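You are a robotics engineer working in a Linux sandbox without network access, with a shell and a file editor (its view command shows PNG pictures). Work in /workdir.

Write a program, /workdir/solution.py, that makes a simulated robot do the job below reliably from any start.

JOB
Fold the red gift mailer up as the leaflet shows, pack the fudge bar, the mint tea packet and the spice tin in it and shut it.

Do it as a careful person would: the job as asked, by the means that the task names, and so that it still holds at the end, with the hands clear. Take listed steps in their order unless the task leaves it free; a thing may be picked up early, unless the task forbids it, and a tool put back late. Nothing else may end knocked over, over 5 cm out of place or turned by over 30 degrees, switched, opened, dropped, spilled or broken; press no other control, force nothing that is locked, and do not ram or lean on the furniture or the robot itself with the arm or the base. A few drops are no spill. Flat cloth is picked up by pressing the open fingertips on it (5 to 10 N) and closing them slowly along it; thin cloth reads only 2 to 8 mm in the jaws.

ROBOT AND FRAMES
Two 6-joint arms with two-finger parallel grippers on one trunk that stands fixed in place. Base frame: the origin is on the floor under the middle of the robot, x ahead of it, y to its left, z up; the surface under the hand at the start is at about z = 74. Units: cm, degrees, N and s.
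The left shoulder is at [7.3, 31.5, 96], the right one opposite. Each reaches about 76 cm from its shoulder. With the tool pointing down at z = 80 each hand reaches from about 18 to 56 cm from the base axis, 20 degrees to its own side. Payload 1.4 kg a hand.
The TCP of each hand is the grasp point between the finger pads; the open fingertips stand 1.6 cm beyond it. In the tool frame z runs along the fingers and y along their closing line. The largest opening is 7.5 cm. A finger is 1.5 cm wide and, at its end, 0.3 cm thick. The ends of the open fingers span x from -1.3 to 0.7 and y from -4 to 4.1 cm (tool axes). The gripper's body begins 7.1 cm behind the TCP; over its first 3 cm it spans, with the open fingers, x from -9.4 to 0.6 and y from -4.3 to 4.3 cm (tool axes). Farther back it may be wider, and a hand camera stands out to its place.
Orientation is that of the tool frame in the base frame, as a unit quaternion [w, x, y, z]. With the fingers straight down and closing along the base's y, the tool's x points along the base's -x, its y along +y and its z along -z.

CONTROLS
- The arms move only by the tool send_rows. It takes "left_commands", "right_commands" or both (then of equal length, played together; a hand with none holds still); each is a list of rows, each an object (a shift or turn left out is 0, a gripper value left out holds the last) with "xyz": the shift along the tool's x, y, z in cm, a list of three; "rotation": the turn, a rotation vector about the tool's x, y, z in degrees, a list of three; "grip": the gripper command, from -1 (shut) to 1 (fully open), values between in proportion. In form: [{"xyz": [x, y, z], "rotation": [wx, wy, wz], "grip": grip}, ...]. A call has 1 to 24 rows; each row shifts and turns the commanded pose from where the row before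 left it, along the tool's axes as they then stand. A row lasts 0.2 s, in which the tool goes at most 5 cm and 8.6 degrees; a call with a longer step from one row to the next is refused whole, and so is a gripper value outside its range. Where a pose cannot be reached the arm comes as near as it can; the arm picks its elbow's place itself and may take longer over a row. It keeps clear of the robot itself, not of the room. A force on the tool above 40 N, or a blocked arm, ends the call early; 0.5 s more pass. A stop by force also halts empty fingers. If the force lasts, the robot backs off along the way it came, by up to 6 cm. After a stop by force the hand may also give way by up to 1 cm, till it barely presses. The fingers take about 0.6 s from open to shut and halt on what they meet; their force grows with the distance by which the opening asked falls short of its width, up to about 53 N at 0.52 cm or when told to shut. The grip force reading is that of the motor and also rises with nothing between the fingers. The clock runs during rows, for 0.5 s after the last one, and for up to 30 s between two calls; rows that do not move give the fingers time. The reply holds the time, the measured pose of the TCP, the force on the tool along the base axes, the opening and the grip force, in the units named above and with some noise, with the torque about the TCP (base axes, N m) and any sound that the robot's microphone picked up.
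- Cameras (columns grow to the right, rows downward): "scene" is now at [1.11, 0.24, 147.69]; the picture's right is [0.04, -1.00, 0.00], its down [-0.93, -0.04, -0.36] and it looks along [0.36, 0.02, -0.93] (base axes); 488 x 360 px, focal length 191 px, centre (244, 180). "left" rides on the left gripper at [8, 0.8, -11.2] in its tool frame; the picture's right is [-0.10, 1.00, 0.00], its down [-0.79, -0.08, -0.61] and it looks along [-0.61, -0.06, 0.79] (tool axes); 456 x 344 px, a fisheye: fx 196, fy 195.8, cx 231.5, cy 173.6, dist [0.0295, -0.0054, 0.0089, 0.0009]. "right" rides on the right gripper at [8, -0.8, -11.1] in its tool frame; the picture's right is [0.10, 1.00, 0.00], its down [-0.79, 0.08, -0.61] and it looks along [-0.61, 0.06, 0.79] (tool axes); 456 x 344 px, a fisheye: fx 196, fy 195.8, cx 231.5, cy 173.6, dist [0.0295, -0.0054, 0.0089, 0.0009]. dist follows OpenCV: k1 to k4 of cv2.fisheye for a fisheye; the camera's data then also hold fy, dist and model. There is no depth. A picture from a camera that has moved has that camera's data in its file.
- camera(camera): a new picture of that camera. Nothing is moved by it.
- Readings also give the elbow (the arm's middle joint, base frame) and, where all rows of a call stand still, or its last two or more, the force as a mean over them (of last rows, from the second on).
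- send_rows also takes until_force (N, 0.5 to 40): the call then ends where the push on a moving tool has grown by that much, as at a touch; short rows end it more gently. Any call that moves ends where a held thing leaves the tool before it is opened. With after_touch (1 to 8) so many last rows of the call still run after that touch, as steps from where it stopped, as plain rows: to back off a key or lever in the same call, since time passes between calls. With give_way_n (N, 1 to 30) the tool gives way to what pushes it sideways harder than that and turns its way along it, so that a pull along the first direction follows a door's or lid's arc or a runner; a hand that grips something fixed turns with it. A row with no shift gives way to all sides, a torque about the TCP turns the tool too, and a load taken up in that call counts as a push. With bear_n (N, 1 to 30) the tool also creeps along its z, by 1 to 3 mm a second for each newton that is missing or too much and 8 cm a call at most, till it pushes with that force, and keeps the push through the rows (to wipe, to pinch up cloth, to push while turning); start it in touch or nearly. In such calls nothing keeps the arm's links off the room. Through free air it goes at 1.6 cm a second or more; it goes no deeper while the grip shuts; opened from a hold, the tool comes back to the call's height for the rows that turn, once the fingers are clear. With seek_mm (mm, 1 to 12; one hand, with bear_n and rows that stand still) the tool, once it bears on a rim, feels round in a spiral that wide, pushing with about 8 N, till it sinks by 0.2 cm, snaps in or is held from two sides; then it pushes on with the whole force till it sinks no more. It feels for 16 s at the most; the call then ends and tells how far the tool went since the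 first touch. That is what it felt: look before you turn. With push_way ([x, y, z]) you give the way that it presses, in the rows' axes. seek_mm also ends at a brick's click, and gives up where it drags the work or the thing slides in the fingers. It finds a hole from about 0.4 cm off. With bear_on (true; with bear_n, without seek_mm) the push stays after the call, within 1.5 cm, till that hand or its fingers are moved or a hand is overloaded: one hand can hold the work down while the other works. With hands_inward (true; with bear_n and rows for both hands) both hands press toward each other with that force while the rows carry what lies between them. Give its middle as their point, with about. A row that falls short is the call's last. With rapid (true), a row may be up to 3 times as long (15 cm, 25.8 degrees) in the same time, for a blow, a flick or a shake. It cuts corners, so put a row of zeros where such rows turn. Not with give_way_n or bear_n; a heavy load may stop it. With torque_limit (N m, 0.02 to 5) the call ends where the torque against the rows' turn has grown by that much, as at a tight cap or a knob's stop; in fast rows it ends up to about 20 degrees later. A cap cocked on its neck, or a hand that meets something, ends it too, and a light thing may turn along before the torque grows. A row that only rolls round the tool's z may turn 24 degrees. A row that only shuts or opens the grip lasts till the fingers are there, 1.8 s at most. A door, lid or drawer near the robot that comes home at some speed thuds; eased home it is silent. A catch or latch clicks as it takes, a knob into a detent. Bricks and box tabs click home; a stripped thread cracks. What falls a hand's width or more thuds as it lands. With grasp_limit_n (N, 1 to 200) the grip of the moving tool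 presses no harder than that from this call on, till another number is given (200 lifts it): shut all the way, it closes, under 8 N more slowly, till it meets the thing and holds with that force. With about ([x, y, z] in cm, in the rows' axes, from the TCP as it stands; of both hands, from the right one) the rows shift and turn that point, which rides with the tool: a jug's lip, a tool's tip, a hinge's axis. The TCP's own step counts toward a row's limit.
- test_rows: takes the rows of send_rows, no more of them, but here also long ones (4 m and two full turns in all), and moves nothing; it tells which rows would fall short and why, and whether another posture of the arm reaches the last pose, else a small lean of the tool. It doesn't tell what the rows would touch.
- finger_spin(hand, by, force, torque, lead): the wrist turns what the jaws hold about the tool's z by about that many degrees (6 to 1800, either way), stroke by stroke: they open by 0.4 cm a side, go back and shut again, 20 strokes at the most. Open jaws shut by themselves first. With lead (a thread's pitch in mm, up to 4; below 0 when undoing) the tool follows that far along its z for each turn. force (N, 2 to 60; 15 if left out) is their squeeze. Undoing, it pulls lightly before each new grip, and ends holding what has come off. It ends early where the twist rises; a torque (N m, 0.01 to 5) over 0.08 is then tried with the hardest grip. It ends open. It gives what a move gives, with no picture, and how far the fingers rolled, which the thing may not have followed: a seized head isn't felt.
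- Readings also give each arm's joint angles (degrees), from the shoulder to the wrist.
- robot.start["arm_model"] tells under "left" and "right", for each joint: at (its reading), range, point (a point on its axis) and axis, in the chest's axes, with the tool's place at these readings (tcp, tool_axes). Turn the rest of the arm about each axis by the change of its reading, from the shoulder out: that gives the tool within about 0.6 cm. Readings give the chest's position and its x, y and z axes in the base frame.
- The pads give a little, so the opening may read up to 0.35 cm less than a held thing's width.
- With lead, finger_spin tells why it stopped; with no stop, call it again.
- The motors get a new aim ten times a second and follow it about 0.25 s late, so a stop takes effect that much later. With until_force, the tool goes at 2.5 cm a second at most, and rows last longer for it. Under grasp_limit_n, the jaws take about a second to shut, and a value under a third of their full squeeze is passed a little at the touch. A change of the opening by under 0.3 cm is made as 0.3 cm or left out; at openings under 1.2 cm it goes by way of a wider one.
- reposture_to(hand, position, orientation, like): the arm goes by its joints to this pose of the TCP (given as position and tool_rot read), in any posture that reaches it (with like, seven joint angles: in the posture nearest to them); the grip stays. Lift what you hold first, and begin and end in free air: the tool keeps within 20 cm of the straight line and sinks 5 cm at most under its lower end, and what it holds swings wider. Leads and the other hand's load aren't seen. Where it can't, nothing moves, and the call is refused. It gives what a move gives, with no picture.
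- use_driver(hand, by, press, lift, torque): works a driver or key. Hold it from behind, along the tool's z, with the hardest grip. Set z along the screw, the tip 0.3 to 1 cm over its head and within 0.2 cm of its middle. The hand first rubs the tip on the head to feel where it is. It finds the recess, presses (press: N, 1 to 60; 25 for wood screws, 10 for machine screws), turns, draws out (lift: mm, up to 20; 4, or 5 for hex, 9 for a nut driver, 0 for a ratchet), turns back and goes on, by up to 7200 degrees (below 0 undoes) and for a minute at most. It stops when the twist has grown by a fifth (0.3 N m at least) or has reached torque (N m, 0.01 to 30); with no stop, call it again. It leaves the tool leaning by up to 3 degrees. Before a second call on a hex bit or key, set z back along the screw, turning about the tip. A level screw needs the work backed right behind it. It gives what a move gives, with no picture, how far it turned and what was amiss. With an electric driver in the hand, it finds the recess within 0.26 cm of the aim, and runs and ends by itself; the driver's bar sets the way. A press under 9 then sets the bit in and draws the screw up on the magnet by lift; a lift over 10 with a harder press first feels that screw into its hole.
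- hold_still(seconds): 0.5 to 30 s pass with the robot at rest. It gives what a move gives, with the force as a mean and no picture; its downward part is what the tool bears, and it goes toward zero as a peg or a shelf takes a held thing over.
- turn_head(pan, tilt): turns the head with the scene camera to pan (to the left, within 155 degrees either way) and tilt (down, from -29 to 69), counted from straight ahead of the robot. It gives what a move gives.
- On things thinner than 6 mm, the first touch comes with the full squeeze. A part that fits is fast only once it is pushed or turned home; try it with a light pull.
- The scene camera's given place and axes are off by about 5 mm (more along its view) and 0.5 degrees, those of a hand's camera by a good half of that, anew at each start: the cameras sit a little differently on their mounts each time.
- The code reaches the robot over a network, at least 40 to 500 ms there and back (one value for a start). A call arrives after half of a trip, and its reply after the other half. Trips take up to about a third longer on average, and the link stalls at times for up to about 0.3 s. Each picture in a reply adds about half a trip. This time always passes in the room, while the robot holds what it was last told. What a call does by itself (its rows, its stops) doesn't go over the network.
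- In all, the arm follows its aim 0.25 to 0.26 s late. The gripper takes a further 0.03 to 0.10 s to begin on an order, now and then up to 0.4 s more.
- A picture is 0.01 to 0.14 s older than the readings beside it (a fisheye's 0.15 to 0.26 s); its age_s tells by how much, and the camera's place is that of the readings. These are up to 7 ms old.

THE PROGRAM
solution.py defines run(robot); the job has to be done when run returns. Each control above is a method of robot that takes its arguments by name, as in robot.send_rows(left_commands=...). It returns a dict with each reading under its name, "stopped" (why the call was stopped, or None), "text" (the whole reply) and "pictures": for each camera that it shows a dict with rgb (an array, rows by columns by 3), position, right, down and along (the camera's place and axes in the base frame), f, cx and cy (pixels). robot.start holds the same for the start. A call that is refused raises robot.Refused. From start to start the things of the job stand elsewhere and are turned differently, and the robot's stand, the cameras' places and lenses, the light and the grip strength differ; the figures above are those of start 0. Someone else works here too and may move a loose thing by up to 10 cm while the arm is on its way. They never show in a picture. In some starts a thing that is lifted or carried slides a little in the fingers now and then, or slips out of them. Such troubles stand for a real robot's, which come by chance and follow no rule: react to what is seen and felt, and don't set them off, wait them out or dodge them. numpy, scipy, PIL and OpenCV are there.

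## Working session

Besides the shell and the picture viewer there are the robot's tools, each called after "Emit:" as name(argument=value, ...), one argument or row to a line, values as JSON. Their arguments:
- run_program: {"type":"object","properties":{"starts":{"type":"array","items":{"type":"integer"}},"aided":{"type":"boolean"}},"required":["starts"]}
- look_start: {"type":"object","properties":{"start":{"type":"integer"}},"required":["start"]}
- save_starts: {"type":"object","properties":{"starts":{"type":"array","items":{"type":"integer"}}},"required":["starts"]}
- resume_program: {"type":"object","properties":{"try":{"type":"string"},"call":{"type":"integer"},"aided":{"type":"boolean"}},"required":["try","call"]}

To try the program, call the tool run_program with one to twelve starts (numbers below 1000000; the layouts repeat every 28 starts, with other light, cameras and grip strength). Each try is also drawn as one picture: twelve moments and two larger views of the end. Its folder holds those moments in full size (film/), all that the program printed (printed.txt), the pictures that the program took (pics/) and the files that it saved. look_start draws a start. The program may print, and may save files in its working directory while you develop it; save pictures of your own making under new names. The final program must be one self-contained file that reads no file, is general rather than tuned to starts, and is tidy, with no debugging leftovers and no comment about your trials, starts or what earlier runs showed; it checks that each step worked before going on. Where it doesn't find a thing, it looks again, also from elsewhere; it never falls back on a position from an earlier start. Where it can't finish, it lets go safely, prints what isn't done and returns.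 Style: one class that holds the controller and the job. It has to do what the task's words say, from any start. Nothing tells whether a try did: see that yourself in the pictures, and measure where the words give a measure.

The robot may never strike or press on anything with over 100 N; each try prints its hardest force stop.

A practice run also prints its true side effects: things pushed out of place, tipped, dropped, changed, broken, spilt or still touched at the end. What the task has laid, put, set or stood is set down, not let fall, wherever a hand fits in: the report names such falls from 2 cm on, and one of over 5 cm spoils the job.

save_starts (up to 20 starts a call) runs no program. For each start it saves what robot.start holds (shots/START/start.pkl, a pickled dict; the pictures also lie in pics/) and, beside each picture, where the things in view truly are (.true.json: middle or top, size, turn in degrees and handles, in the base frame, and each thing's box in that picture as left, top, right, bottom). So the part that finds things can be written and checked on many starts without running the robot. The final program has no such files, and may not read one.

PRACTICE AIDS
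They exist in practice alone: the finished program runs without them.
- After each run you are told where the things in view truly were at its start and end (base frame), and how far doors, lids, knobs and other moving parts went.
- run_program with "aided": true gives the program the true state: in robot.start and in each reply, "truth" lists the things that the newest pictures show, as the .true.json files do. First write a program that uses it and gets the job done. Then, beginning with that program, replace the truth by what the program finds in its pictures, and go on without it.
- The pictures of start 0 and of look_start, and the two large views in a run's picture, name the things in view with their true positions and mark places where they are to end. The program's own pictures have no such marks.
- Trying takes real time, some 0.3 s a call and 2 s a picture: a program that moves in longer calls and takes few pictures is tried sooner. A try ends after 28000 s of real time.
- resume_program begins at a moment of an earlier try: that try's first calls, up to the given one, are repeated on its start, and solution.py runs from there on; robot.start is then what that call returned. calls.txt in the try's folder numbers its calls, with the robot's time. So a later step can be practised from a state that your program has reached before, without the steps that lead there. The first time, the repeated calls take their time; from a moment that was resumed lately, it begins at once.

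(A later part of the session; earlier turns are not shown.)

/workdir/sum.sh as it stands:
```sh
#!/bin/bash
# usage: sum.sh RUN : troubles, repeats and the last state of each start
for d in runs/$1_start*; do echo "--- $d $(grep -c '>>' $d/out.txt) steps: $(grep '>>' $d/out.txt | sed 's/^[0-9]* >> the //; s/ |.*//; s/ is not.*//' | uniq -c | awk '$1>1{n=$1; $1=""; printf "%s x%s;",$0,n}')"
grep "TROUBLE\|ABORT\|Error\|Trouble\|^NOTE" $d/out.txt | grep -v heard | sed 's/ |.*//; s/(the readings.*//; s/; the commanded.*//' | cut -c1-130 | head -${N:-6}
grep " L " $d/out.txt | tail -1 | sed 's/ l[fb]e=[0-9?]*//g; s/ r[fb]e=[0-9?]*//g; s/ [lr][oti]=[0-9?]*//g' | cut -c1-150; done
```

Emit:
run_program(
  starts=[12,14,15,17,18,20,21,24,25,26,4,23],
  aided=true,
)

```text
start 12: the program ran to its end; ended at 1122 s after 581 calls; force stops 0; side effects: none; picture: runs/098_start12/film.png
truly, at the start (base frame, cm): red gift mailer middle [42.2, 1.8, 74.1], turned -96.0 degrees; fudge bar middle [56.1, 19.9, 74.9], turned 15.0 degrees; red gift mailer inside top [42.6, 1.8, 74.3], turned -96.0 degrees; mint tea packet middle [46.1, 33.8, 74.9], turned 78.0 degrees; spice tin middle [44.4, -36.0, 74.9], turned -123.0 degrees; red gift mailer right front ear middle [31.9, -8.7, 74.1], turned to -0.0 degrees (shut 90.0, open 0.0); red gift mailer right wall top middle [40.5, -15.1, 74.1], turned to 0.0 degrees (shut 90.0, open 0.0); red gift mailer right outer wall middle [40.9, -11.1, 74.1], turned to -0.0 degrees (shut 90.0, open 0.0); red gift mailer right inner wall middle [40.1, -19.0, 74.1], turned to 0.0 degrees (shut 90.0, open 0.0); red gift mailer front wall middle [33.0, 2.8, 74.1], turned to -0.0 degrees (shut 90.0, open 0.0); red gift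 mailer right back ear middle [50.1, -10.6, 74.1], turned to 0.0 degrees (shut 90.0, open 0.0); red gift mailer back wall middle [51.5, 0.8, 74.1], turned to -0.0 degrees (shut 90.0, open 0.0); red gift mailer left front ear middle [34.3, 14.2, 74.1], turned to -0.0 degrees (shut 90.0, open 0.0); red gift mailer right lid wing middle [59.4, -11.0, 74.1], turned to 0.0 degrees (shut 90.0, open 0.0); red gift mailer left outer wall middle [43.6, 14.7, 74.1], turned to -0.0 degrees (shut 90.0, open 0.0); red gift mailer lid middle [60.6, -0.1, 74.1], turned to -0.0 degrees (shut 90.0, open 0.0)
truly, at the end (base frame, cm): red gift mailer middle [40.1, -0.8, 74.1], turned -89.0 degrees; red gift mailer right wall top middle [40.2, -9.8, 81.5], turned to 80.5 degrees (shut 90.0, open 0.0); red gift mailer right outer wall middle [40.3, -10.2, 77.8], turned to 89.7 degrees (shut 90.0, open 0.0); red gift mailer left wall top middle [40.0, 8.2, 81.5], turned to 80.3 degrees (shut 90.0, open 0.0); red gift mailer right inner wall middle [40.2, -9.5, 78.0], turned to 98.8 degrees (shut 90.0, open 0.0); red gift mailer left outer wall middle [40.0, 8.5, 77.8], turned to 89.7 degrees (shut 90.0, open 0.0); red gift mailer right lid wing middle [40.4, -8.5, 78.6], turned to 100.8 degrees (shut 90.0, open 0.0); red gift mailer left inner wall middle [40.0, 7.8, 78.0], turned to 99.0 degrees (shut 90.0, open 0.0); red gift mailer left lid wing middle [40.2, 6.9, 78.6], turned to 99.8 degrees (shut 90.0, open 0.0)
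truly, parts that move: red gift mailer right front ear turns from 90 (shut) to 0 (open) degrees: -0 at the start, -6.8 to 156.7 on the way, 89.5 at the end; red gift mailer right wall top turns from 90 (shut) to 0 (open) degrees: 0 at the start, -1 to 98.2 on the way, 80.5 at the end; red gift mailer right outer wall turns from 90 (shut) to 0 (open) degrees: -0 at the start, -1.6 to 90.4 on the way, 89.7 at the end; red gift mailer right inner wall turns from 90 (shut) to 0 (open) degrees: 0 at the start, -0.8 to 108.5 on the way, 98.8 at the end; red gift mailer front wall turns from 90 (shut) to 0 (open) degrees: -0 at the start, -0 to 138.4 on the way, 89.4 at the end; red gift mailer right back ear turns from 90 (shut) to 0 (open) degrees: 0 at the start, -73.1 to 154.6 on the way, 89.5 at the end; red gift mailer back wall turns from 90 (shut) to 0 (open) degrees: -0 at the start, -0 to 160.8 on the way, 90.9 at the end; red gift mailer left front ear turns from 90 (shut) to 0 (open) degrees: -0 at the start, -6.8 to 162.4 on the way, 89.6 at the end

start 14: the program ran to its end; ended at 1033 s after 605 calls; force stops 0; side effects: none; picture: runs/098_start14/film.png
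truly, at the start (base frame, cm): red gift mailer middle [35.0, 14.7, 74.1], turned -106.0 degrees; fudge bar middle [50.7, 35.3, 74.9], turned 100.0 degrees; red gift mailer inside top [35.4, 14.6, 74.3], turned -106.0 degrees; mint tea packet middle [60.4, 35.7, 74.9], turned -116.0 degrees; spice tin middle [54.7, -12.0, 74.9], turned -172.0 degrees; red gift mailer right wall top middle [30.4, -1.6, 74.1], turned to 0.0 degrees (shut 90.0, open 0.0); red gift mailer left front ear middle [29.3, 28.3, 74.1], turned to -0.0 degrees (shut 90.0, open 0.0); red gift mailer right outer wall middle [31.5, 2.2, 74.1], turned to -0.0 degrees (shut 90.0, open 0.0); red gift mailer right front ear middle [23.1, 6.1, 74.1], turned to -0.0 degrees (shut 90.0, open 0.0); red gift mailer right inner wall middle [29.3, -5.4, 74.1], turned to 0.0 degrees (shut 90.0, open 0.0); red gift mailer left outer wall middle [38.5, 27.3, 74.1], turned to -0.0 degrees (shut 90.0, open 0.0); red gift mailer front wall middle [26.1, 17.3, 74.1], turned to -0.0 degrees (shut 90.0, open 0.0); red gift mailer left wall top middle [39.6, 31.1, 74.1], turned to 0.0 degrees (shut 90.0, open 0.0); red gift mailer right back ear middle [40.7, 1.2, 74.1], turned to 0.0 degrees (shut 90.0, open 0.0); red gift mailer left inner wall middle [40.7, 34.9, 74.1], turned to 0.0 degrees (shut 90.0, open 0.0); red gift mailer left back ear middle [46.9, 23.3, 74.1], turned to 0.0 degrees (shut 90.0, open 0.0)
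truly, at the end (base frame, cm): red gift mailer middle [39.7, -0.8, 74.1], turned -89.0 degrees; red gift mailer right wall top middle [39.9, -9.8, 81.5], turned to 79.8 degrees (shut 90.0, open 0.0); red gift mailer right outer wall middle [39.9, -10.1, 77.8], turned to 89.7 degrees (shut 90.0, open 0.0); red gift mailer right lid wing middle [39.9, -8.7, 79.4], turned to 97.0 degrees (shut 90.0, open 0.0); red gift mailer right inner wall middle [39.9, -9.4, 78.0], turned to 99.6 degrees (shut 90.0, open 0.0); red gift mailer lid middle [40.0, -0.8, 82.1], turned to 83.5 degrees (shut 90.0, open 0.0); red gift mailer tuck flap middle [34.5, -0.9, 79.5], turned to 95.3 degrees (shut 90.0, open 0.0); red gift mailer front wall middle [34.1, -0.9, 77.8], turned to 90.0 degrees (shut 90.0, open 0.0); red gift mailer back wall middle [45.4, -0.7, 77.8], turned to 89.4 degrees (shut 90.0, open 0.0); red gift mailer left lid wing middle [39.6, 6.9, 79.5], turned to 100.9 degrees (shut 90.0, open 0.0); red gift mailer left wall top middle [39.6, 8.2, 81.5], turned to 80.5 degrees (shut 90.0, open 0.0); red gift mailer left outer wall middle [39.6, 8.6, 77.8], turned to 89.7 degrees (shut 90.0, open 0.0)
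truly, parts that move: red gift mailer right wall top turns from 90 (shut) to 0 (open) degrees: 0 at the start, -0.3 to 88.7 on the way, 79.8 at the end; red gift mailer left front ear turns from 90 (shut) to 0 (open) degrees: -0 at the start, -9.2 to 157.4 on the way, 89.5 at the end; red gift mailer right outer wall turns from 90 (shut) to 0 (open) degrees: -0 at the start, -1.5 to 90.4 on the way, 89.7 at the end; red gift mailer right front ear turns from 90 (shut) to 0 (open) degrees: -0 at the start, -9.2 to 154.4 on the way, 89.5 at the end; red gift mailer right inner wall turns from 90 (shut) to 0 (open) degrees: 0 at the start, 0 to 111.4 on the way, 99.6 at the end; red gift mailer left outer wall turns from 90 (shut) to 0 (open) degrees: -0 at the start, -0 to 90.4 on the way, 89.7 at the end; red gift mailer front wall turns from 90 (shut) to 0 (open) degrees: -0 at the start, -0 to 139.6 on the way, 90 at the end; red gift mailer left wall top turns from 90 (shut) to 0 (open) degrees: 0 at the start, -0.1 to 98.6 on the way, 80.5 at the end

start 15: the program ran to its end; ended at 1125 s after 612 calls; force stops 0; side effects: none; picture: runs/098_start15/film.png
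truly, at the start (base frame, cm): red gift mailer middle [46.0, -11.8, 74.1], turned -16.0 degrees; fudge bar middle [48.9, 29.1, 74.9], turned 6.0 degrees; red gift mailer inside top [46.1, -11.4, 74.3], turned -16.0 degrees; mint tea packet middle [29.6, 7.9, 74.9], turned -122.0 degrees; spice tin middle [40.5, -31.5, 74.9], turned 31.0 degrees; red gift mailer left front ear middle [32.4, -17.3, 74.1], turned to -0.0 degrees (shut 90.0, open 0.0); red gift mailer left lid wing middle [40.8, 8.9, 74.1], turned to 0.0 degrees (shut 90.0, open 0.0); red gift mailer front wall middle [43.4, -20.7, 74.1], turned to 0.0 degrees (shut 90.0, open 0.0); red gift mailer left back ear middle [37.6, 0.2, 74.1], turned to 0.0 degrees (shut 90.0, open 0.0); red gift mailer left outer wall middle [33.6, -8.1, 74.1], turned to -0.0 degrees (shut 90.0, open 0.0); red gift mailer left wall top middle [29.7, -7.0, 74.1], turned to 0.0 degrees (shut 90.0, open 0.0); red gift mailer left inner wall middle [26.0, -5.9, 74.1], turned to 0.0 degrees (shut 90.0, open 0.0); red gift mailer lid middle [51.2, 5.9, 74.1], turned to -0.0 degrees (shut 90.0, open 0.0); red gift mailer back wall middle [48.7, -2.9, 74.1], turned to -0.0 degrees (shut 90.0, open 0.0); red gift mailer right front ear middle [54.5, -23.8, 74.1], turned to -0.0 degrees (shut 90.0, open 0.0); red gift mailer tuck flap middle [53.7, 14.3, 74.1], turned to -0.0 degrees (shut 90.0, open 0.0)
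truly, at the end (base frame, cm): red gift mailer middle [39.0, 2.0, 74.1], turned -89.0 degrees; red gift mailer left wall top middle [38.9, 11.0, 81.5], turned to 81.2 degrees (shut 90.0, open 0.0); red gift mailer right wall top middle [39.2, -7.0, 81.5], turned to 80.4 degrees (shut 90.0, open 0.0); red gift mailer left outer wall middle [38.9, 11.3, 77.8], turned to 89.7 degrees (shut 90.0, open 0.0); red gift mailer right outer wall middle [39.2, -7.4, 77.8], turned to 89.7 degrees (shut 90.0, open 0.0); red gift mailer left inner wall middle [38.9, 10.6, 78.0], turned to 98.2 degrees (shut 90.0, open 0.0); red gift mailer right inner wall middle [39.2, -6.7, 78.0], turned to 99.0 degrees (shut 90.0, open 0.0); red gift mailer left lid wing middle [39.1, 9.9, 78.5], turned to 97.2 degrees (shut 90.0, open 0.0); red gift mailer right lid wing middle [39.4, -5.7, 78.6], turned to 101.2 degrees (shut 90.0, open 0.0)
truly, parts that move: red gift mailer left front ear turns from 90 (shut) to 0 (open) degrees: -0 at the start, -9.8 to 157.3 on the way, 89.5 at the end; red gift mailer left lid wing turns from 90 (shut) to 0 (open) degrees: 0 at the start, 0 to 166.4 on the way, 97.2 at the end; red gift mailer front wall turns from 90 (shut) to 0 (open) degrees: 0 at the start, 0 to 139.9 on the way, 89.4 at the end; red gift mailer left back ear turns from 90 (shut) to 0 (open) degrees: 0 at the start, -41.4 to 154.5 on the way, 89.5 at the end; red gift mailer left outer wall turns from 90 (shut) to 0 (open) degrees: -0 at the start, -1.5 to 90.4 on the way, 89.7 at the end; red gift mailer left wall top turns from 90 (shut) to 0 (open) degrees: 0 at the start, -0.4 to 97.9 on the way, 81.2 at the end; red gift mailer left inner wall turns from 90 (shut) to 0 (open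) degrees: 0 at the start, 0 to 105.9 on the way, 98.2 at the end; red gift mailer lid turns from 90 (shut) to 0 (open) degrees: -0 at the start, -50.8 to 91.5 on the way, 91.5 at the end

start 17: the program ran to its end; ended at 810 s after 437 calls; force stops 0; side effects: none; picture: runs/098_start17/film.png
truly, at the start (base frame, cm): red gift mailer middle [33.9, 2.5, 74.1], turned -74.0 degrees; fudge bar middle [33.1, 42.0, 74.9], turned -168.0 degrees; red gift mailer inside top [34.3, 2.6, 74.3], turned -74.0 degrees; mint tea packet middle [41.7, 28.3, 74.9], turned -42.0 degrees; spice tin middle [51.1, -27.2, 74.9], turned -121.0 degrees; red gift mailer left wall top middle [29.1, 18.8, 74.1], turned to 0.0 degrees (shut 90.0, open 0.0); red gift mailer right front ear middle [28.3, -11.1, 74.1], turned to -0.0 degrees (shut 90.0, open 0.0); red gift mailer left inner wall middle [28.0, 22.6, 74.1], turned to 0.0 degrees (shut 90.0, open 0.0); red gift mailer left outer wall middle [30.2, 15.0, 74.1], turned to -0.0 degrees (shut 90.0, open 0.0); red gift mailer front wall middle [25.0, -0.1, 74.1], turned to -0.0 degrees (shut 90.0, open 0.0); red gift mailer left back ear middle [39.5, 16.1, 74.1], turned to 0.0 degrees (shut 90.0, open 0.0); red gift mailer right outer wall middle [37.5, -10.0, 74.1], turned to -0.0 degrees (shut 90.0, open 0.0); red gift mailer right wall top middle [38.7, -13.8, 74.1], turned to 0.0 degrees (shut 90.0, open 0.0); red gift mailer left front ear middle [21.9, 11.0, 74.1], turned to -0.0 degrees (shut 90.0, open 0.0); red gift mailer left lid wing middle [48.5, 18.2, 74.1], turned to 0.0 degrees (shut 90.0, open 0.0); red gift mailer right inner wall middle [39.8, -17.5, 74.1], turned to 0.0 degrees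 (shut 90.0, open 0.0)
truly, at the end (base frame, cm): red gift mailer middle [40.0, 0.8, 74.1], turned -88.0 degrees; fudge bar middle [33.1, 42.0, 74.9], turned -168.0 degrees; red gift mailer inside top [40.4, 0.8, 74.3], turned -88.0 degrees; mint tea packet middle [46.2, 40.7, 74.9], turned 15.0 degrees; spice tin middle [55.9, -35.1, 74.9], turned -128.0 degrees; red gift mailer right wall top middle [40.3, -8.2, 81.5], turned to 80.3 degrees (shut 90.0, open 0.0); red gift mailer left wall top middle [39.7, 9.8, 81.5], turned to 80.4 degrees (shut 90.0, open 0.0); red gift mailer left lid wing middle [47.7, 12.0, 86.3], turned to 0.0 degrees (shut 90.0, open 0.0); red gift mailer right lid wing middle [49.0, -9.7, 86.1], turned to -10.8 degrees (shut 90.0, open 0.0); red gift mailer right outer wall middle [40.3, -8.5, 77.8], turned to 89.7 degrees (shut 90.0, open 0.0); red gift mailer left outer wall middle [39.7, 10.2, 77.8], turned to 89.7 degrees (shut 90.0, open 0.0); red gift mailer right inner wall middle [40.3, -7.8, 78.0], turned to 99.1 degrees (shut 90.0, open 0.0); red gift mailer left inner wall middle [39.7, 9.5, 78.0], turned to 99.0 degrees (shut 90.0, open 0.0)
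truly, parts that move: red gift mailer left wall top turns from 90 (shut) to 0 (open) degrees: 0 at the start, -0.3 to 98.1 on the way, 80.4 at the end; red gift mailer right front ear turns from 90 (shut) to 0 (open) degrees: -0 at the start, -9.8 to 152.6 on the way, 89.5 at the end; red gift mailer left inner wall turns from 90 (shut) to 0 (open) degrees: 0 at the start, 0 to 110.1 on the way, 99 at the end; red gift mailer left outer wall turns from 90 (shut) to 0 (open) degrees: -0 at the start, -1.6 to 90.4 on the way, 89.7 at the end; red gift mailer front wall turns from 90 (shut) to 0 (open) degrees: -0 at the start, -0 to 139.9 on the way, 91 at the end; red gift mailer left back ear turns from 90 (shut) to 0 (open) degrees: 0 at the start, -41.8 to 154.6 on the way, 89.5 at the end; red gift mailer right outer wall turns from 90 (shut) to 0 (open) degrees: -0 at the start, -0 to 90.4 on the way, 89.7 at the end; red gift mailer right wall top turns from 90 (shut) to 0 (open) degrees: 0 at the start, -1.1 to 98.1 on the way, 80.3 at the end

start 18: the program ran to its end; ended at 1139 s after 557 calls; force stops 0; side effects: none; picture: runs/098_start18/film.png
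truly, at the start (base frame, cm): red gift mailer middle [42.0, 1.5, 74.1], turned -97.0 degrees; fudge bar middle [62.2, 35.2, 74.9], turned -135.0 degrees; red gift mailer inside top [42.4, 1.4, 74.3], turned -97.0 degrees; mint tea packet middle [60.9, 22.5, 74.9], turned -63.0 degrees; spice tin middle [42.2, -44.5, 74.9], turned 39.0 degrees; red gift mailer right front ear middle [31.6, -8.9, 74.1], turned to -0.0 degrees (shut 90.0, open 0.0); red gift mailer right outer wall middle [40.5, -11.4, 74.1], turned to -0.0 degrees (shut 90.0, open 0.0); red gift mailer right wall top middle [40.1, -15.4, 74.1], turned to 0.0 degrees (shut 90.0, open 0.0); red gift mailer front wall middle [32.8, 2.6, 74.1], turned to -0.0 degrees (shut 90.0, open 0.0); red gift mailer right inner wall middle [39.6, -19.3, 74.1], turned to 0.0 degrees (shut 90.0, open 0.0); red gift mailer right back ear middle [49.8, -11.0, 74.1], turned to 0.0 degrees (shut 90.0, open 0.0); red gift mailer back wall middle [51.3, 0.4, 74.1], turned to -0.0 degrees (shut 90.0, open 0.0); red gift mailer left front ear middle [34.3, 14.0, 74.1], turned to -0.0 degrees (shut 90.0, open 0.0); red gift mailer left outer wall middle [43.5, 14.4, 74.1], turned to -0.0 degrees (shut 90.0, open 0.0); red gift mailer right lid wing middle [59.0, -11.5, 74.1], turned to 0.0 degrees (shut 90.0, open 0.0); red gift mailer left back ear middle [52.5, 11.9, 74.1], turned to 0.0 degrees (shut 90.0, open 0.0)
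truly, at the end (base frame, cm): red gift mailer middle [39.5, -0.4, 74.1], turned -89.0 degrees; red gift mailer right wall top middle [39.7, -9.4, 81.5], turned to 80.3 degrees (shut 90.0, open 0.0); red gift mailer right outer wall middle [39.7, -9.7, 77.8], turned to 89.7 degrees (shut 90.0, open 0.0); red gift mailer left wall top middle [39.3, 8.6, 81.5], turned to 80.1 degrees (shut 90.0, open 0.0); red gift mailer right inner wall middle [39.7, -9.0, 78.0], turned to 99.1 degrees (shut 90.0, open 0.0); red gift mailer left outer wall middle [39.3, 9.0, 77.8], turned to 89.7 degrees (shut 90.0, open 0.0); red gift mailer right lid wing middle [39.9, -8.0, 78.6], turned to 101.3 degrees (shut 90.0, open 0.0); red gift mailer left inner wall middle [39.3, 8.3, 78.0], turned to 99.2 degrees (shut 90.0, open 0.0); red gift mailer left lid wing middle [39.5, 7.3, 78.6], turned to 100.6 degrees (shut 90.0, open 0.0)
truly, parts that move: red gift mailer right front ear turns from 90 (shut) to 0 (open) degrees: -0 at the start, -9.3 to 158.1 on the way, 89.5 at the end; red gift mailer right outer wall turns from 90 (shut) to 0 (open) degrees: -0 at the start, -1.6 to 91.4 on the way, 89.7 at the end; red gift mailer right wall top turns from 90 (shut) to 0 (open) degrees: 0 at the start, -0.9 to 96.4 on the way, 80.3 at the end; red gift mailer front wall turns from 90 (shut) to 0 (open) degrees: -0 at the start, -0 to 139.7 on the way, 89.4 at the end; red gift mailer right inner wall turns from 90 (shut) to 0 (open) degrees: 0 at the start, -0.8 to 110.8 on the way, 99.1 at the end; red gift mailer right back ear turns from 90 (shut) to 0 (open) degrees: 0 at the start, -44.5 to 156.4 on the way, 89.5 at the end; red gift mailer back wall turns from 90 (shut) to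 0 (open) degrees: -0 at the start, -0 to 161.4 on the way, 90.9 at the end; red gift mailer left front ear turns from 90 (shut) to 0 (open) degrees: -0 at the start, -9.3 to 158.4 on the way, 89.5 at the end

start 20: the program ran to its end; ended at 1052 s after 548 calls; force stops 0; side effects: none; picture: runs/098_start20/film.png
truly, at the start (base frame, cm): red gift mailer middle [38.2, 6.9, 74.1], turned -80.0 degrees; fudge bar middle [50.4, 51.1, 74.9], turned -28.0 degrees; red gift mailer inside top [38.6, 7.0, 74.3], turned -80.0 degrees; mint tea packet middle [41.6, 39.3, 74.9], turned 45.0 degrees; spice tin middle [49.2, -27.5, 74.9], turned 59.0 degrees; red gift mailer left inner wall middle [34.7, 27.5, 74.1], turned to 0.0 degrees (shut 90.0, open 0.0); red gift mailer left wall top middle [35.3, 23.6, 74.1], turned to 0.0 degrees (shut 90.0, open 0.0); red gift mailer left outer wall middle [36.0, 19.7, 74.1], turned to -0.0 degrees (shut 90.0, open 0.0); red gift mailer right front ear middle [31.2, -6.0, 74.1], turned to -0.0 degrees (shut 90.0, open 0.0); red gift mailer left back ear middle [45.3, 19.8, 74.1], turned to 0.0 degrees (shut 90.0, open 0.0); red gift mailer front wall middle [29.1, 5.3, 74.1], turned to -0.0 degrees (shut 90.0, open 0.0); red gift mailer left front ear middle [27.2, 16.7, 74.1], turned to -0.0 degrees (shut 90.0, open 0.0); red gift mailer right outer wall middle [40.5, -5.9, 74.1], turned to -0.0 degrees (shut 90.0, open 0.0); red gift mailer right wall top middle [41.1, -9.8, 74.1], turned to 0.0 degrees (shut 90.0, open 0.0); red gift mailer left lid wing middle [54.5, 20.8, 74.1], turned to 0.0 degrees (shut 90.0, open 0.0); red gift mailer right inner wall middle [41.8, -13.7, 74.1], turned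 to 0.0 degrees (shut 90.0, open 0.0)
truly, at the end (base frame, cm): red gift mailer middle [40.1, -0.5, 74.1], turned -89.0 degrees; red gift mailer right wall top middle [40.2, -9.5, 81.5], turned to 80.8 degrees (shut 90.0, open 0.0); red gift mailer right outer wall middle [40.2, -9.8, 77.8], turned to 89.7 degrees (shut 90.0, open 0.0); red gift mailer left wall top middle [39.9, 8.5, 81.5], turned to 80.0 degrees (shut 90.0, open 0.0); red gift mailer right inner wall middle [40.2, -9.1, 78.0], turned to 98.6 degrees (shut 90.0, open 0.0); red gift mailer left outer wall middle [39.9, 8.9, 77.8], turned to 89.7 degrees (shut 90.0, open 0.0); red gift mailer right lid wing middle [40.4, -8.3, 78.5], turned to 97.8 degrees (shut 90.0, open 0.0); red gift mailer left inner wall middle [39.9, 8.2, 78.0], turned to 99.3 degrees (shut 90.0, open 0.0); red gift mailer left lid wing middle [40.1, 7.2, 78.6], turned to 100.7 degrees (shut 90.0, open 0.0)
truly, parts that move: red gift mailer left inner wall turns from 90 (shut) to 0 (open) degrees: 0 at the start, -0.8 to 111.4 on the way, 99.3 at the end; red gift mailer left wall top turns from 90 (shut) to 0 (open) degrees: 0 at the start, -1 to 97.4 on the way, 80 at the end; red gift mailer left outer wall turns from 90 (shut) to 0 (open) degrees: -0 at the start, -1.5 to 90.4 on the way, 89.7 at the end; red gift mailer right front ear turns from 90 (shut) to 0 (open) degrees: -0 at the start, -7.9 to 159.5 on the way, 89.5 at the end; red gift mailer left back ear turns from 90 (shut) to 0 (open) degrees: 0 at the start, -43.9 to 154.8 on the way, 89.5 at the end; red gift mailer front wall turns from 90 (shut) to 0 (open) degrees: -0 at the start, -0 to 138.9 on the way, 89.4 at the end; red gift mailer left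 front ear turns from 90 (shut) to 0 (open) degrees: -0 at the start, -7.9 to 155.6 on the way, 89.5 at the end; red gift mailer right outer wall turns from 90 (shut) to 0 (open) degrees: -0 at the start, -0 to 90.4 on the way, 89.7 at the end

start 21: the program ran to its end; ended at 1075 s after 572 calls; force stops 0; side effects: none; picture: runs/098_start21/film.png
truly, at the start (base frame, cm): red gift mailer middle [42.2, 3.8, 74.1], turned -107.0 degrees; fudge bar middle [56.5, 41.3, 74.9], turned -113.0 degrees; red gift mailer inside top [42.6, 3.7, 74.3], turned -107.0 degrees; mint tea packet middle [59.8, 29.4, 74.9], turned -4.0 degrees; spice tin middle [44.1, -35.5, 74.9], turned -90.0 degrees; red gift mailer right front ear middle [30.2, -4.6, 74.1], turned to -0.0 degrees (shut 90.0, open 0.0); red gift mailer right outer wall middle [38.5, -8.6, 74.1], turned to -0.0 degrees (shut 90.0, open 0.0); red gift mailer right wall top middle [37.4, -12.4, 74.1], turned to 0.0 degrees (shut 90.0, open 0.0); red gift mailer right inner wall middle [36.3, -16.2, 74.1], turned to 0.0 degrees (shut 90.0, open 0.0); red gift mailer front wall middle [33.3, 6.5, 74.1], turned to -0.0 degrees (shut 90.0, open 0.0); red gift mailer right back ear middle [47.7, -9.8, 74.1], turned to 0.0 degrees (shut 90.0, open 0.0); red gift mailer back wall middle [51.1, 1.2, 74.1], turned to -0.0 degrees (shut 90.0, open 0.0); red gift mailer left front ear middle [36.7, 17.5, 74.1], turned to -0.0 degrees (shut 90.0, open 0.0); red gift mailer left outer wall middle [45.9, 16.3, 74.1], turned to -0.0 degrees (shut 90.0, open 0.0); red gift mailer right lid wing middle [56.7, -11.9, 74.1], turned to 0.0 degrees (shut 90.0, open 0.0); red gift mailer left back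 ear middle [54.3, 12.3, 74.1], turned to 0.0 degrees (shut 90.0, open 0.0)
truly, at the end (base frame, cm): red gift mailer middle [40.3, 0.8, 74.1], turned -88.0 degrees; red gift mailer right wall top middle [40.6, -8.2, 81.5], turned to 80.4 degrees (shut 90.0, open 0.0); red gift mailer left wall top middle [40.0, 9.8, 81.5], turned to 82.0 degrees (shut 90.0, open 0.0); red gift mailer right outer wall middle [40.7, -8.5, 77.8], turned to 89.7 degrees (shut 90.0, open 0.0); red gift mailer left outer wall middle [40.0, 10.2, 77.8], turned to 89.7 degrees (shut 90.0, open 0.0); red gift mailer right inner wall middle [40.6, -7.8, 78.0], turned to 99.0 degrees (shut 90.0, open 0.0); red gift mailer left inner wall middle [40.0, 9.5, 78.0], turned to 97.4 degrees (shut 90.0, open 0.0); red gift mailer right lid wing middle [40.8, -7.0, 78.5], turned to 97.6 degrees (shut 90.0, open 0.0); red gift mailer left lid wing middle [40.2, 8.6, 78.5], turned to 97.9 degrees (shut 90.0, open 0.0)
truly, parts that move: red gift mailer right front ear turns from 90 (shut) to 0 (open) degrees: -0 at the start, -11.5 to 157.5 on the way, 89.5 at the end; red gift mailer right outer wall turns from 90 (shut) to 0 (open) degrees: -0 at the start, -0 to 90.4 on the way, 89.7 at the end; red gift mailer right wall top turns from 90 (shut) to 0 (open) degrees: 0 at the start, 0 to 99.2 on the way, 80.4 at the end; red gift mailer right inner wall turns from 90 (shut) to 0 (open) degrees: 0 at the start, 0 to 110.7 on the way, 99 at the end; red gift mailer front wall turns from 90 (shut) to 0 (open) degrees: -0 at the start, -0.1 to 140.7 on the way, 89.4 at the end; red gift mailer right back ear turns from 90 (shut) to 0 (open) degrees: 0 at the start, -72.5 to 150.6 on the way,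 89.5 at the end; red gift mailer back wall turns from 90 (shut) to 0 (open) degrees: -0 at the start, -0 to 160.7 on the way, 90.9 at the end; red gift mailer left front ear turns from 90 (shut) to 0 (open) degrees: -0 at the start, -11.5 to 156.7 on the way, 89.5 at the end

start 24: the program ran to its end; ended at 1527 s after 703 calls; force stops 1, the hardest at 40 N; side effects: none; picture: runs/098_start24/film.png
truly, at the start (base frame, cm): red gift mailer middle [34.5, 10.2, 74.1], turned 138.0 degrees; fudge bar middle [28.2, 31.4, 74.9], turned 73.0 degrees; red gift mailer inside top [34.2, 9.9, 74.3], turned 138.0 degrees; mint tea packet middle [46.9, 28.7, 74.9], turned -53.0 degrees; spice tin middle [29.2, -29.0, 74.9], turned 83.0 degrees; red gift mailer right front ear middle [32.1, 24.7, 74.1], turned to -0.0 degrees (shut 90.0, open 0.0); red gift mailer lid middle [22.1, -3.5, 74.1], turned to -0.0 degrees (shut 90.0, open 0.0); red gift mailer left lid wing middle [30.2, -10.8, 74.1], turned to 0.0 degrees (shut 90.0, open 0.0); red gift mailer back wall middle [28.2, 3.3, 74.1], turned to -0.0 degrees (shut 90.0, open 0.0); red gift mailer left back ear middle [36.8, -4.3, 74.1], turned to 0.0 degrees (shut 90.0, open 0.0); red gift mailer tuck flap middle [16.2, -10.0, 74.1], turned to -0.0 degrees (shut 90.0, open 0.0); red gift mailer front wall middle [40.7, 17.1, 74.1], turned to -0.0 degrees (shut 90.0, open 0.0); red gift mailer right outer wall middle [24.8, 18.9, 74.1], turned to -0.0 degrees (shut 90.0, open 0.0); red gift mailer right wall top middle [21.9, 21.6, 74.1], turned to 0.0 degrees (shut 90.0, open 0.0); red gift mailer right inner wall middle [19.0, 24.2, 74.1], turned to 0.0 degrees (shut 90.0, open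 0.0); red gift mailer right lid wing middle [14.0, 3.9, 74.1], turned to -0.0 degrees (shut 90.0, open 0.0)
truly, at the end (base frame, cm): red gift mailer middle [40.1, -0.8, 74.1], turned -90.0 degrees; red gift mailer right wall top middle [40.1, -9.9, 81.5], turned to 80.2 degrees (shut 90.0, open 0.0); red gift mailer left wall top middle [40.1, 8.2, 81.5], turned to 82.5 degrees (shut 90.0, open 0.0); red gift mailer right outer wall middle [40.1, -10.2, 77.8], turned to 89.7 degrees (shut 90.0, open 0.0); red gift mailer right inner wall middle [40.1, -9.5, 78.0], turned to 99.1 degrees (shut 90.0, open 0.0); red gift mailer left outer wall middle [40.1, 8.5, 77.8], turned to 89.7 degrees (shut 90.0, open 0.0); red gift mailer right lid wing middle [40.3, -8.5, 78.6], turned to 101.4 degrees (shut 90.0, open 0.0); red gift mailer left inner wall middle [40.1, 7.8, 77.9], turned to 96.9 degrees (shut 90.0, open 0.0); red gift mailer left lid wing middle [40.3, 6.8, 78.6], turned to 101.4 degrees (shut 90.0, open 0.0)
truly, parts that move: red gift mailer right front ear turns from 90 (shut) to 0 (open) degrees: -0 at the start, -9.9 to 156.9 on the way, 89.5 at the end; red gift mailer lid turns from 90 (shut) to 0 (open) degrees: -0 at the start, -52.2 to 91.5 on the way, 91.5 at the end; red gift mailer left lid wing turns from 90 (shut) to 0 (open) degrees: 0 at the start, -26.8 to 172 on the way, 101.4 at the end; red gift mailer back wall turns from 90 (shut) to 0 (open) degrees: -0 at the start, -0 to 152.6 on the way, 91 at the end; red gift mailer left back ear turns from 90 (shut) to 0 (open) degrees: 0 at the start, -44.2 to 156.1 on the way, 89.5 at the end; red gift mailer tuck flap turns from 90 (shut) to 0 (open) degrees: -0 at the start, -0.5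 to 125.2 on the way, 88.2 at the end; red gift mailer front wall turns from 90 (shut) to 0 (open) degrees: -0 at the start, -0 to 139.9 on the way, 89.4 at the end; red gift mailer right outer wall turns from 90 (shut) to 0 (open) degrees: -0 at the start, -1.1 to 93.1 on the way, 89.7 at the end

start 25: the program ran to its end; ended at 788 s after 429 calls; force stops 0; side effects: treats front is still touched; picture: runs/098_start25/film.png
truly, at the start (base frame, cm): red gift mailer middle [40.1, 8.9, 74.1], turned -83.0 degrees; fudge bar middle [74.4, 42.0, 74.9], turned -56.0 degrees; red gift mailer inside top [40.5, 8.9, 74.3], turned -83.0 degrees; mint tea packet middle [51.4, 32.5, 74.9], turned 89.0 degrees; spice tin middle [37.9, -23.2, 74.9], turned 86.0 degrees; red gift mailer right front ear middle [32.4, -3.6, 74.1], turned to -0.0 degrees (shut 90.0, open 0.0); red gift mailer front wall middle [30.9, 7.8, 74.1], turned to -0.0 degrees (shut 90.0, open 0.0); red gift mailer right outer wall middle [41.6, -4.0, 74.1], turned to -0.0 degrees (shut 90.0, open 0.0); red gift mailer right wall top middle [42.1, -8.0, 74.1], turned to 0.0 degrees (shut 90.0, open 0.0); red gift mailer right inner wall middle [42.6, -11.9, 74.1], turned to 0.0 degrees (shut 90.0, open 0.0); red gift mailer left front ear middle [29.7, 19.3, 74.1], turned to -0.0 degrees (shut 90.0, open 0.0); red gift mailer right back ear middle [50.6, -1.5, 74.1], turned to 0.0 degrees (shut 90.0, open 0.0); red gift mailer back wall middle [49.4, 9.9, 74.1], turned to -0.0 degrees (shut 90.0, open 0.0); red gift mailer left inner wall middle [37.7, 29.6, 74.1], turned to 0.0 degrees (shut 90.0, open 0.0); red gift mailer left outer wall middle [38.6, 21.8, 74.1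], turned to -0.0 degrees (shut 90.0, open 0.0); red gift mailer left wall top middle [38.2, 25.7, 74.1], turned to 0.0 degrees (shut 90.0, open 0.0)
truly, at the end (base frame, cm): red gift mailer middle [39.7, -0.8, 74.2], turned -92.0 degrees; fudge bar middle [57.2, 40.1, 74.9], turned -79.0 degrees; red gift mailer inside top [40.1, -0.8, 74.3], turned -92.0 degrees; mint tea packet middle [52.2, 36.5, 74.9], turned 11.0 degrees; spice tin middle [48.7, -41.6, 74.9], turned 58.0 degrees; red gift mailer front wall middle [33.6, -0.6, 77.7], turned to 82.6 degrees (shut 90.0, open 0.0); red gift mailer right front ear middle [33.2, -12.1, 77.6], turned to -0.7 degrees (shut 90.0, open 0.0); red gift mailer right outer wall middle [39.3, -13.8, 74.1], turned to -0.0 degrees (shut 90.0, open 0.0); red gift mailer back wall middle [45.8, -1.0, 77.8], turned to 82.8 degrees (shut 90.0, open 0.0); red gift mailer left front ear middle [36.4, 8.4, 78.0], turned to 89.5 degrees (shut 90.0, open 0.0); red gift mailer left inner wall middle [40.0, 7.9, 78.0], turned to 104.3 degrees (shut 90.0, open 0.0); red gift mailer left wall top middle [40.0, 8.2, 81.5], turned to 74.9 degrees (shut 90.0, open 0.0); red gift mailer lid middle [46.1, -1.0, 86.9], turned to 9.1 degrees (shut 90.0, open 0.0); red gift mailer left outer wall middle [40.0, 8.6, 77.8], turned to 89.7 degrees (shut 90.0, open 0.0); red gift mailer right wall top middle [39.1, -17.7, 74.2], turned to 0.1 degrees (shut 90.0, open 0.0); red gift mailer left lid wing middle [46.5, 9.9, 86.8], turned to -0.0 degrees (shut 90.0, open 0.0)
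truly, parts that move: red gift mailer right front ear turns from 90 (shut) to 0 (open) degrees: -0 at the start, -9 to 0.6 on the way, -0.7 at the end; red gift mailer front wall turns from 90 (shut) to 0 (open) degrees: -0 at the start, -0 to 139.5 on the way, 82.6 at the end; red gift mailer right outer wall turns from 90 (shut) to 0 (open) degrees: -0 at the start, -0 to 2.5 on the way, -0 at the end; red gift mailer right wall top turns from 90 (shut) to 0 (open) degrees: 0 at the start, -0.9 to 0.1 on the way, 0.1 at the end; red gift mailer right inner wall turns from 90 (shut) to 0 (open) degrees: 0 at the start, -0.9 to 0.1 on the way, 0.1 at the end; red gift mailer left front ear turns from 90 (shut) to 0 (open) degrees: -0 at the start, -9 to 158.9 on the way, 89.5 at the end; red gift mailer right back ear turns from 90 (shut) to 0 (open) degrees: 0 at the start, -75.8 to 0.1 on the way, -33.6 at the end; red gift mailer back wall turns from 90 (shut) to 0 (open) degrees: -0 at the start, -0 to 161.7 on the way, 82.8 at the end

start 26: the program ran to its end; ended at 918 s after 536 calls; force stops 0; side effects: none; picture: runs/098_start26/film.png
truly, at the start (base frame, cm): red gift mailer middle [40.5, -3.8, 74.1], turned -61.0 degrees; fudge bar middle [56.4, 31.0, 74.9], turned -8.0 degrees; red gift mailer inside top [40.8, -3.6, 74.3], turned -61.0 degrees; mint tea packet middle [43.8, 27.7, 74.9], turned 32.0 degrees; spice tin middle [35.4, -40.8, 74.9], turned 141.0 degrees; red gift mailer right front ear middle [38.2, -18.3, 74.1], turned to -0.0 degrees (shut 90.0, open 0.0); red gift mailer front wall middle [32.4, -8.3, 74.1], turned to 0.0 degrees (shut 90.0, open 0.0); red gift mailer right outer wall middle [46.9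, -15.1, 74.1], turned to -0.0 degrees (shut 90.0, open 0.0); red gift mailer right wall top middle [48.8, -18.6, 74.1], turned to 0.0 degrees (shut 90.0, open 0.0); red gift mailer right inner wall middle [50.7, -22.0, 74.1], turned to 0.0 degrees (shut 90.0, open 0.0); red gift mailer right back ear middle [54.1, -9.3, 74.1], turned to 0.0 degrees (shut 90.0, open 0.0); red gift mailer left front ear middle [26.8, 1.8, 74.1], turned to -0.0 degrees (shut 90.0, open 0.0); red gift mailer back wall middle [48.6, 0.8, 74.1], turned to -0.0 degrees (shut 90.0, open 0.0); red gift mailer left outer wall middle [34.1, 7.6, 74.1], turned to -0.0 degrees (shut 90.0, open 0.0); red gift mailer left wall top middle [32.1, 11.0, 74.1], turned to 0.0 degrees (shut 90.0, open 0.0); red gift mailer left back ear middle [42.8, 10.8, 74.1], turned to 0.0 degrees (shut 90.0, open 0.0)
truly, at the end (base frame, cm): red gift mailer middle [39.3, -0.7, 74.1], turned -90.0 degrees; red gift mailer right wall top middle [39.3, -9.7, 81.5], turned to 80.7 degrees (shut 90.0, open 0.0); red gift mailer right outer wall middle [39.3, -10.0, 77.8], turned to 89.7 degrees (shut 90.0, open 0.0); red gift mailer left wall top middle [39.3, 8.3, 81.5], turned to 80.6 degrees (shut 90.0, open 0.0); red gift mailer right inner wall middle [39.3, -9.3, 78.0], turned to 98.6 degrees (shut 90.0, open 0.0); red gift mailer right lid wing middle [39.5, -8.4, 78.5], turned to 99.7 degrees (shut 90.0, open 0.0); red gift mailer left outer wall middle [39.3, 8.7, 77.8], turned to 89.7 degrees (shut 90.0, open 0.0); red gift mailer left inner wall middle [39.3, 8.0, 78.0], turned to 98.8 degrees (shut 90.0, open 0.0); red gift mailer left lid wing middle [39.5, 7.1, 78.5], turned to 99.7 degrees (shut 90.0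, open 0.0)
truly, parts that move: red gift mailer right front ear turns from 90 (shut) to 0 (open) degrees: -0 at the start, -8.4 to 152.7 on the way, 89.5 at the end; red gift mailer front wall turns from 90 (shut) to 0 (open) degrees: 0 at the start, 0 to 139.2 on the way, 89.4 at the end; red gift mailer right outer wall turns from 90 (shut) to 0 (open) degrees: -0 at the start, -1.7 to 90.3 on the way, 89.7 at the end; red gift mailer right wall top turns from 90 (shut) to 0 (open) degrees: 0 at the start, -0.7 to 98.4 on the way, 80.7 at the end; red gift mailer right inner wall turns from 90 (shut) to 0 (open) degrees: 0 at the start, -0.5 to 109.5 on the way, 98.6 at the end; red gift mailer right back ear turns from 90 (shut) to 0 (open) degrees: 0 at the start, -41.8 to 151.2 on the way, 89.5 at the end; red gift mailer left front ear turns from 90 (shut) to 0 (open) degrees: -0 at the start, -8.4 to 161.5 on the way, 89.5 at the end; red gift mailer back wall turns from 90 (shut) to 0 (open) degrees: -0 at the start, -0 to 161.6 on the way, 90.9 at the end

start 4: the program ran to its end; ended at 995 s after 588 calls; force stops 0; side effects: none; picture: runs/098_start4/film.png
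truly, at the start (base frame, cm): red gift mailer middle [42.1, 13.7, 74.1], turned -111.0 degrees; fudge bar middle [53.1, 40.7, 74.9], turned -31.0 degrees; red gift mailer inside top [42.5, 13.6, 74.3], turned -111.0 degrees; mint tea packet middle [67.7, 33.7, 74.9], turned -96.0 degrees; spice tin middle [45.9, -17.2, 74.9], turned 94.0 degrees; red gift mailer right inner wall middle [34.6, -5.8, 74.1], turned to 0.0 degrees (shut 90.0, open 0.0); red gift mailer right wall top middle [36.0, -2.1, 74.1], turned to 0.0 degrees (shut 90.0, open 0.0); red gift mailer right front ear middle [29.5, 6.3, 74.1], turned to -0.0 degrees (shut 90.0, open 0.0); red gift mailer right outer wall middle [37.5, 1.6, 74.1], turned to -0.0 degrees (shut 90.0, open 0.0); red gift mailer right back ear middle [46.5, -0.3, 74.1], turned to 0.0 degrees (shut 90.0, open 0.0); red gift mailer front wall middle [33.5, 17.1, 74.1], turned to -0.0 degrees (shut 90.0, open 0.0); red gift mailer back wall middle [50.8, 10.4, 74.1], turned to -0.0 degrees (shut 90.0, open 0.0); red gift mailer right lid wing middle [55.4, -3.1, 74.1], turned to 0.0 degrees (shut 90.0, open 0.0); red gift mailer left front ear middle [37.7, 27.8, 74.1], turned to -0.0 degrees (shut 90.0, open 0.0); red gift mailer lid middle [59.4, 7.1, 74.1], turned to -0.0 degrees (shut 90.0, open 0.0); red gift mailer left outer wall middle [46.8, 25.8, 74.1], turned to -0.0 degrees (shut 90.0, open 0.0)
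truly, at the end (base frame, cm): red gift mailer middle [41.3, -1.7, 74.1], turned -93.0 degrees; red gift mailer right wall top middle [40.8, -10.7, 81.5], turned to 80.5 degrees (shut 90.0, open 0.0); red gift mailer right outer wall middle [40.8, -11.1, 77.8], turned to 89.7 degrees (shut 90.0, open 0.0); red gift mailer left wall top middle [41.7, 7.3, 81.5], turned to 80.5 degrees (shut 90.0, open 0.0); red gift mailer right inner wall middle [40.8, -10.3, 78.0], turned to 98.8 degrees (shut 90.0, open 0.0); red gift mailer left outer wall middle [41.7, 7.6, 77.8], turned to 89.7 degrees (shut 90.0, open 0.0); red gift mailer right lid wing middle [41.1, -9.6, 78.5], turned to 96.6 degrees (shut 90.0, open 0.0); red gift mailer left inner wall middle [41.7, 6.9, 78.0], turned to 98.9 degrees (shut 90.0, open 0.0); red gift mailer left lid wing middle [41.8, 6.0, 78.6], turned to 100.7 degrees (shut 90.0, open 0.0)
truly, parts that move: red gift mailer right inner wall turns from 90 (shut) to 0 (open) degrees: 0 at the start, -0.9 to 110 on the way, 98.8 at the end; red gift mailer right wall top turns from 90 (shut) to 0 (open) degrees: 0 at the start, -1 to 98 on the way, 80.5 at the end; red gift mailer right front ear turns from 90 (shut) to 0 (open) degrees: -0 at the start, -8.4 to 154.6 on the way, 89.5 at the end; red gift mailer right outer wall turns from 90 (shut) to 0 (open) degrees: -0 at the start, -1.5 to 90.4 on the way, 89.7 at the end; red gift mailer right back ear turns from 90 (shut) to 0 (open) degrees: 0 at the start, -39.3 to 149.1 on the way, 89.5 at the end; red gift mailer front wall turns from 90 (shut) to 0 (open) degrees: -0 at the start, -0 to 139.2 on the way, 89.4 at the end; red gift mailer back wall turns from 90 (shut) to 0 (open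) degrees: -0 at the start, -0 to 160.8 on the way, 90.9 at the end; red gift mailer right lid wing turns from 90 (shut) to 0 (open) degrees: 0 at the start, 0 to 165.4 on the way, 96.6 at the end

start 23: the program ran to its end; ended at 1158 s after 631 calls; force stops 0; side effects: none; picture: runs/098_start23/film.png
truly, at the start (base frame, cm): red gift mailer middle [52.8, 2.1, 74.1], turned 102.0 degrees; fudge bar middle [33.1, 22.7, 74.9], turned 168.0 degrees; red gift mailer inside top [52.4, 2.1, 74.3], turned 102.0 degrees; mint tea packet middle [44.4, 34.3, 74.9], turned 10.0 degrees; spice tin middle [40.4, -31.1, 74.9], turned 176.0 degrees; red gift mailer tuck flap middle [26.1, -3.4, 74.1], turned to -0.0 degrees (shut 90.0, open 0.0); red gift mailer right lid wing middle [32.5, 9.1, 74.1], turned to 0.0 degrees (shut 90.0, open 0.0); red gift mailer left lid wing middle [37.0, -12.3, 74.1], turned to 0.0 degrees (shut 90.0, open 0.0); red gift mailer lid middle [34.7, -1.6, 74.1], turned to -0.0 degrees (shut 90.0, open 0.0); red gift mailer right back ear middle [41.4, 11.5, 74.1], turned to 0.0 degrees (shut 90.0, open 0.0); red gift mailer right inner wall middle [48.5, 22.6, 74.1], turned to 0.0 degrees (shut 90.0, open 0.0); red gift mailer left back ear middle [46.2, -11.0, 74.1], turned to 0.0 degrees (shut 90.0, open 0.0); red gift mailer back wall middle [43.6, 0.2, 74.1], turned to -0.0 degrees (shut 90.0, open 0.0); red gift mailer right wall top middle [49.3, 18.8, 74.1], turned to 0.0 degrees (shut 90.0, open 0.0); red gift mailer right outer wall middle [50.1, 14.9, 74.1], turned to -0.0 degrees (shut 90.0, open 0.0); red gift mailer left outer wall middle [55.4, -10.6, 74.1], turned to -0.0 degrees (shut 90.0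, open 0.0)
truly, at the end (base frame, cm): red gift mailer middle [38.9, 0.1, 74.1], turned -89.0 degrees; red gift mailer right wall top middle [39.1, -8.9, 81.5], turned to 80.5 degrees (shut 90.0, open 0.0); red gift mailer right outer wall middle [39.1, -9.3, 77.8], turned to 89.7 degrees (shut 90.0, open 0.0); red gift mailer right inner wall middle [39.1, -8.6, 78.0], turned to 98.9 degrees (shut 90.0, open 0.0); red gift mailer left wall top middle [38.7, 9.1, 81.5], turned to 82.0 degrees (shut 90.0, open 0.0); red gift mailer right lid wing middle [39.3, -7.7, 78.5], turned to 97.8 degrees (shut 90.0, open 0.0); red gift mailer left outer wall middle [38.7, 9.4, 77.8], turned to 89.7 degrees (shut 90.0, open 0.0); red gift mailer left inner wall middle [38.7, 8.7, 78.0], turned to 97.4 degrees (shut 90.0, open 0.0); red gift mailer left lid wing middle [38.9, 7.9, 78.5], turned to 99.1 degrees (shut 90.0, open 0.0)
truly, parts that move: red gift mailer tuck flap turns from 90 (shut) to 0 (open) degrees: -0 at the start, -0.6 to 121.9 on the way, 88.2 at the end; red gift mailer right lid wing turns from 90 (shut) to 0 (open) degrees: 0 at the start, 0 to 167.2 on the way, 97.8 at the end; red gift mailer left lid wing turns from 90 (shut) to 0 (open) degrees: 0 at the start, -25.6 to 169.5 on the way, 99.1 at the end; red gift mailer lid turns from 90 (shut) to 0 (open) degrees: -0 at the start, -47.5 to 91.5 on the way, 91.5 at the end; red gift mailer right back ear turns from 90 (shut) to 0 (open) degrees: 0 at the start, -46.9 to 154.6 on the way, 89.5 at the end; red gift mailer right inner wall turns from 90 (shut) to 0 (open) degrees: 0 at the start, -1 to 109.8 on the way, 98.9 at the end; red gift mailer left back ear turns from 90 (shut) to 0 (open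) degrees: 0 at the start, -75.9 to 153.7 on the way, 89.5 at the end; red gift mailer back wall turns from 90 (shut) to 0 (open) degrees: -0 at the start, -0 to 161.7 on the way, 90.9 at the end
```

```bash
cd /workdir; ./sum.sh 098
```

```text
--- runs/098_start12 21 steps:  front wall x4; right side x2; left side x2;
580 L press_lid<close_lid [-0.2,0.3,1.0] | 40.1,-0.8,74.1 -89 t0 front=89 back=91 lid=91 flap=88 lw=100 rw=101
--- runs/098_start14 24 steps:  front wall x4; right side x2; left side x2; lid x4;
NOTE 330 left hand out of reach, approached as far as the arm can row 1 (row 1: the arm can't take that pose from this posture; sh
ABORT the lid is not shut
605 L press_lid<close_lid [flap-8] | 39.7,-0.8,74.1 -89 t0 front=90 back=89 lid=83 flap=95 lw=101 rw=97
--- runs/098_start15 21 steps:  front wall x4; left side x2; right side x2;
NOTE 537 right hand out of reach, approached as far as the arm can row 1 (row 1: the arm can't take that pose from this posture; s
611 L press_lid<close_lid [0.6,-0.1,-0.1] | 39.0,2.0,74.1 -89 t0 front=89 back=91 lid=91 flap=88 lw=97 rw=101
--- runs/098_start17 19 steps:  front wall x4; left side x2; right side x2; fudge bar x4;
ABORT the fudge bar is not packed
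403 L bend_flap<step2 [-0.3,-0.4,0.1] | 39.8,0.7,74.2 -88 t0 front=91 back=89 lid=-26 flap=77? rw=-11
--- runs/098_start18 23 steps:  front wall x5; right side x2; left side x2; spice tin x2;
NOTE 106 right hand out of reach, approached as far as the arm can row 8 (row 8: the arm would meet the other arm; short by 3.4 cm
106 TROUBLE right hand out of reach, approached as far as the arm can: row 8 (row 8: the arm would meet the other arm; short by 3.
NOTE 107 left hand out of reach, approached as far as the arm can row 1 (row 1: the arm would meet the other arm; short by 0.8 cm 
556 L press_lid<close_lid [] | 39.5,-0.4,74.1 -89 t0 front=89 back=91 lid=91 flap=88 lw=101 rw=101
--- runs/098_start20 21 steps:  front wall x4; left side x2; right side x2;
547 L press_lid<close_lid [rw+5] | 40.1,-0.5,74.1 -89 t0 front=89 back=91 lid=91 flap=88 lw=101 rw=98
--- runs/098_start21 21 steps:  front wall x4; left side x2; right side x2;
571 L press_lid<close_lid [] | 40.3,0.8,74.1 -88 t0 front=89 back=91 lid=91 flap=88 lw=98 rw=98
--- runs/098_start23 22 steps:  front wall x4; right side x2; left side x3;
630 L press_lid<close_lid [] | 38.9,0.1,74.1 -89 t0 front=89 back=91 lid=91 flap=88 lw=99 rw=98
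--- runs/098_start24 23 steps:  front wall x5; right side x3; left side x2;
78 TROUBLE stopped in row 1 (right hand): the force on the tool passed its limit at 40 N 
388 TROUBLE the right hand is caught
NOTE 394 left hand out of reach, approached as far as the arm can row 1 (row 1: the arm can't take that pose from this posture; sh
702 L press_lid<close_lid [-0.3,0.4,1.2] | 40.1,-0.8,74.1 -90 t0 front=89 back=91 lid=91 flap=88 lw=101 rw=101
--- runs/098_start25 13 steps:  front wall x4; left side x5;
ABORT the left side is not latched
429 L latch_side<close_side [0.4,0.7,0.6 lfe+5 lt-8 li+6] | 39.7,-0.8,74.2 -92 t0 front=83 back=83 lid=9-36?
--- runs/098_start26 21 steps:  front wall x4; right side x2; left side x2;
535 L press_lid<close_lid [-0.3,-0.3,1.1] | 39.3,-0.7,74.1 -90 t0 front=89 back=91 lid=91 flap=88 lw=100 rw=100
--- runs/098_start4 21 steps:  front wall x4; right side x2; left side x2;
587 L press_lid<close_lid [0.0,0.4,1.0] | 41.3,-1.7,74.1 -93 t0 front=89 back=91 lid=91 flap=88 lw=101 rw=97
```

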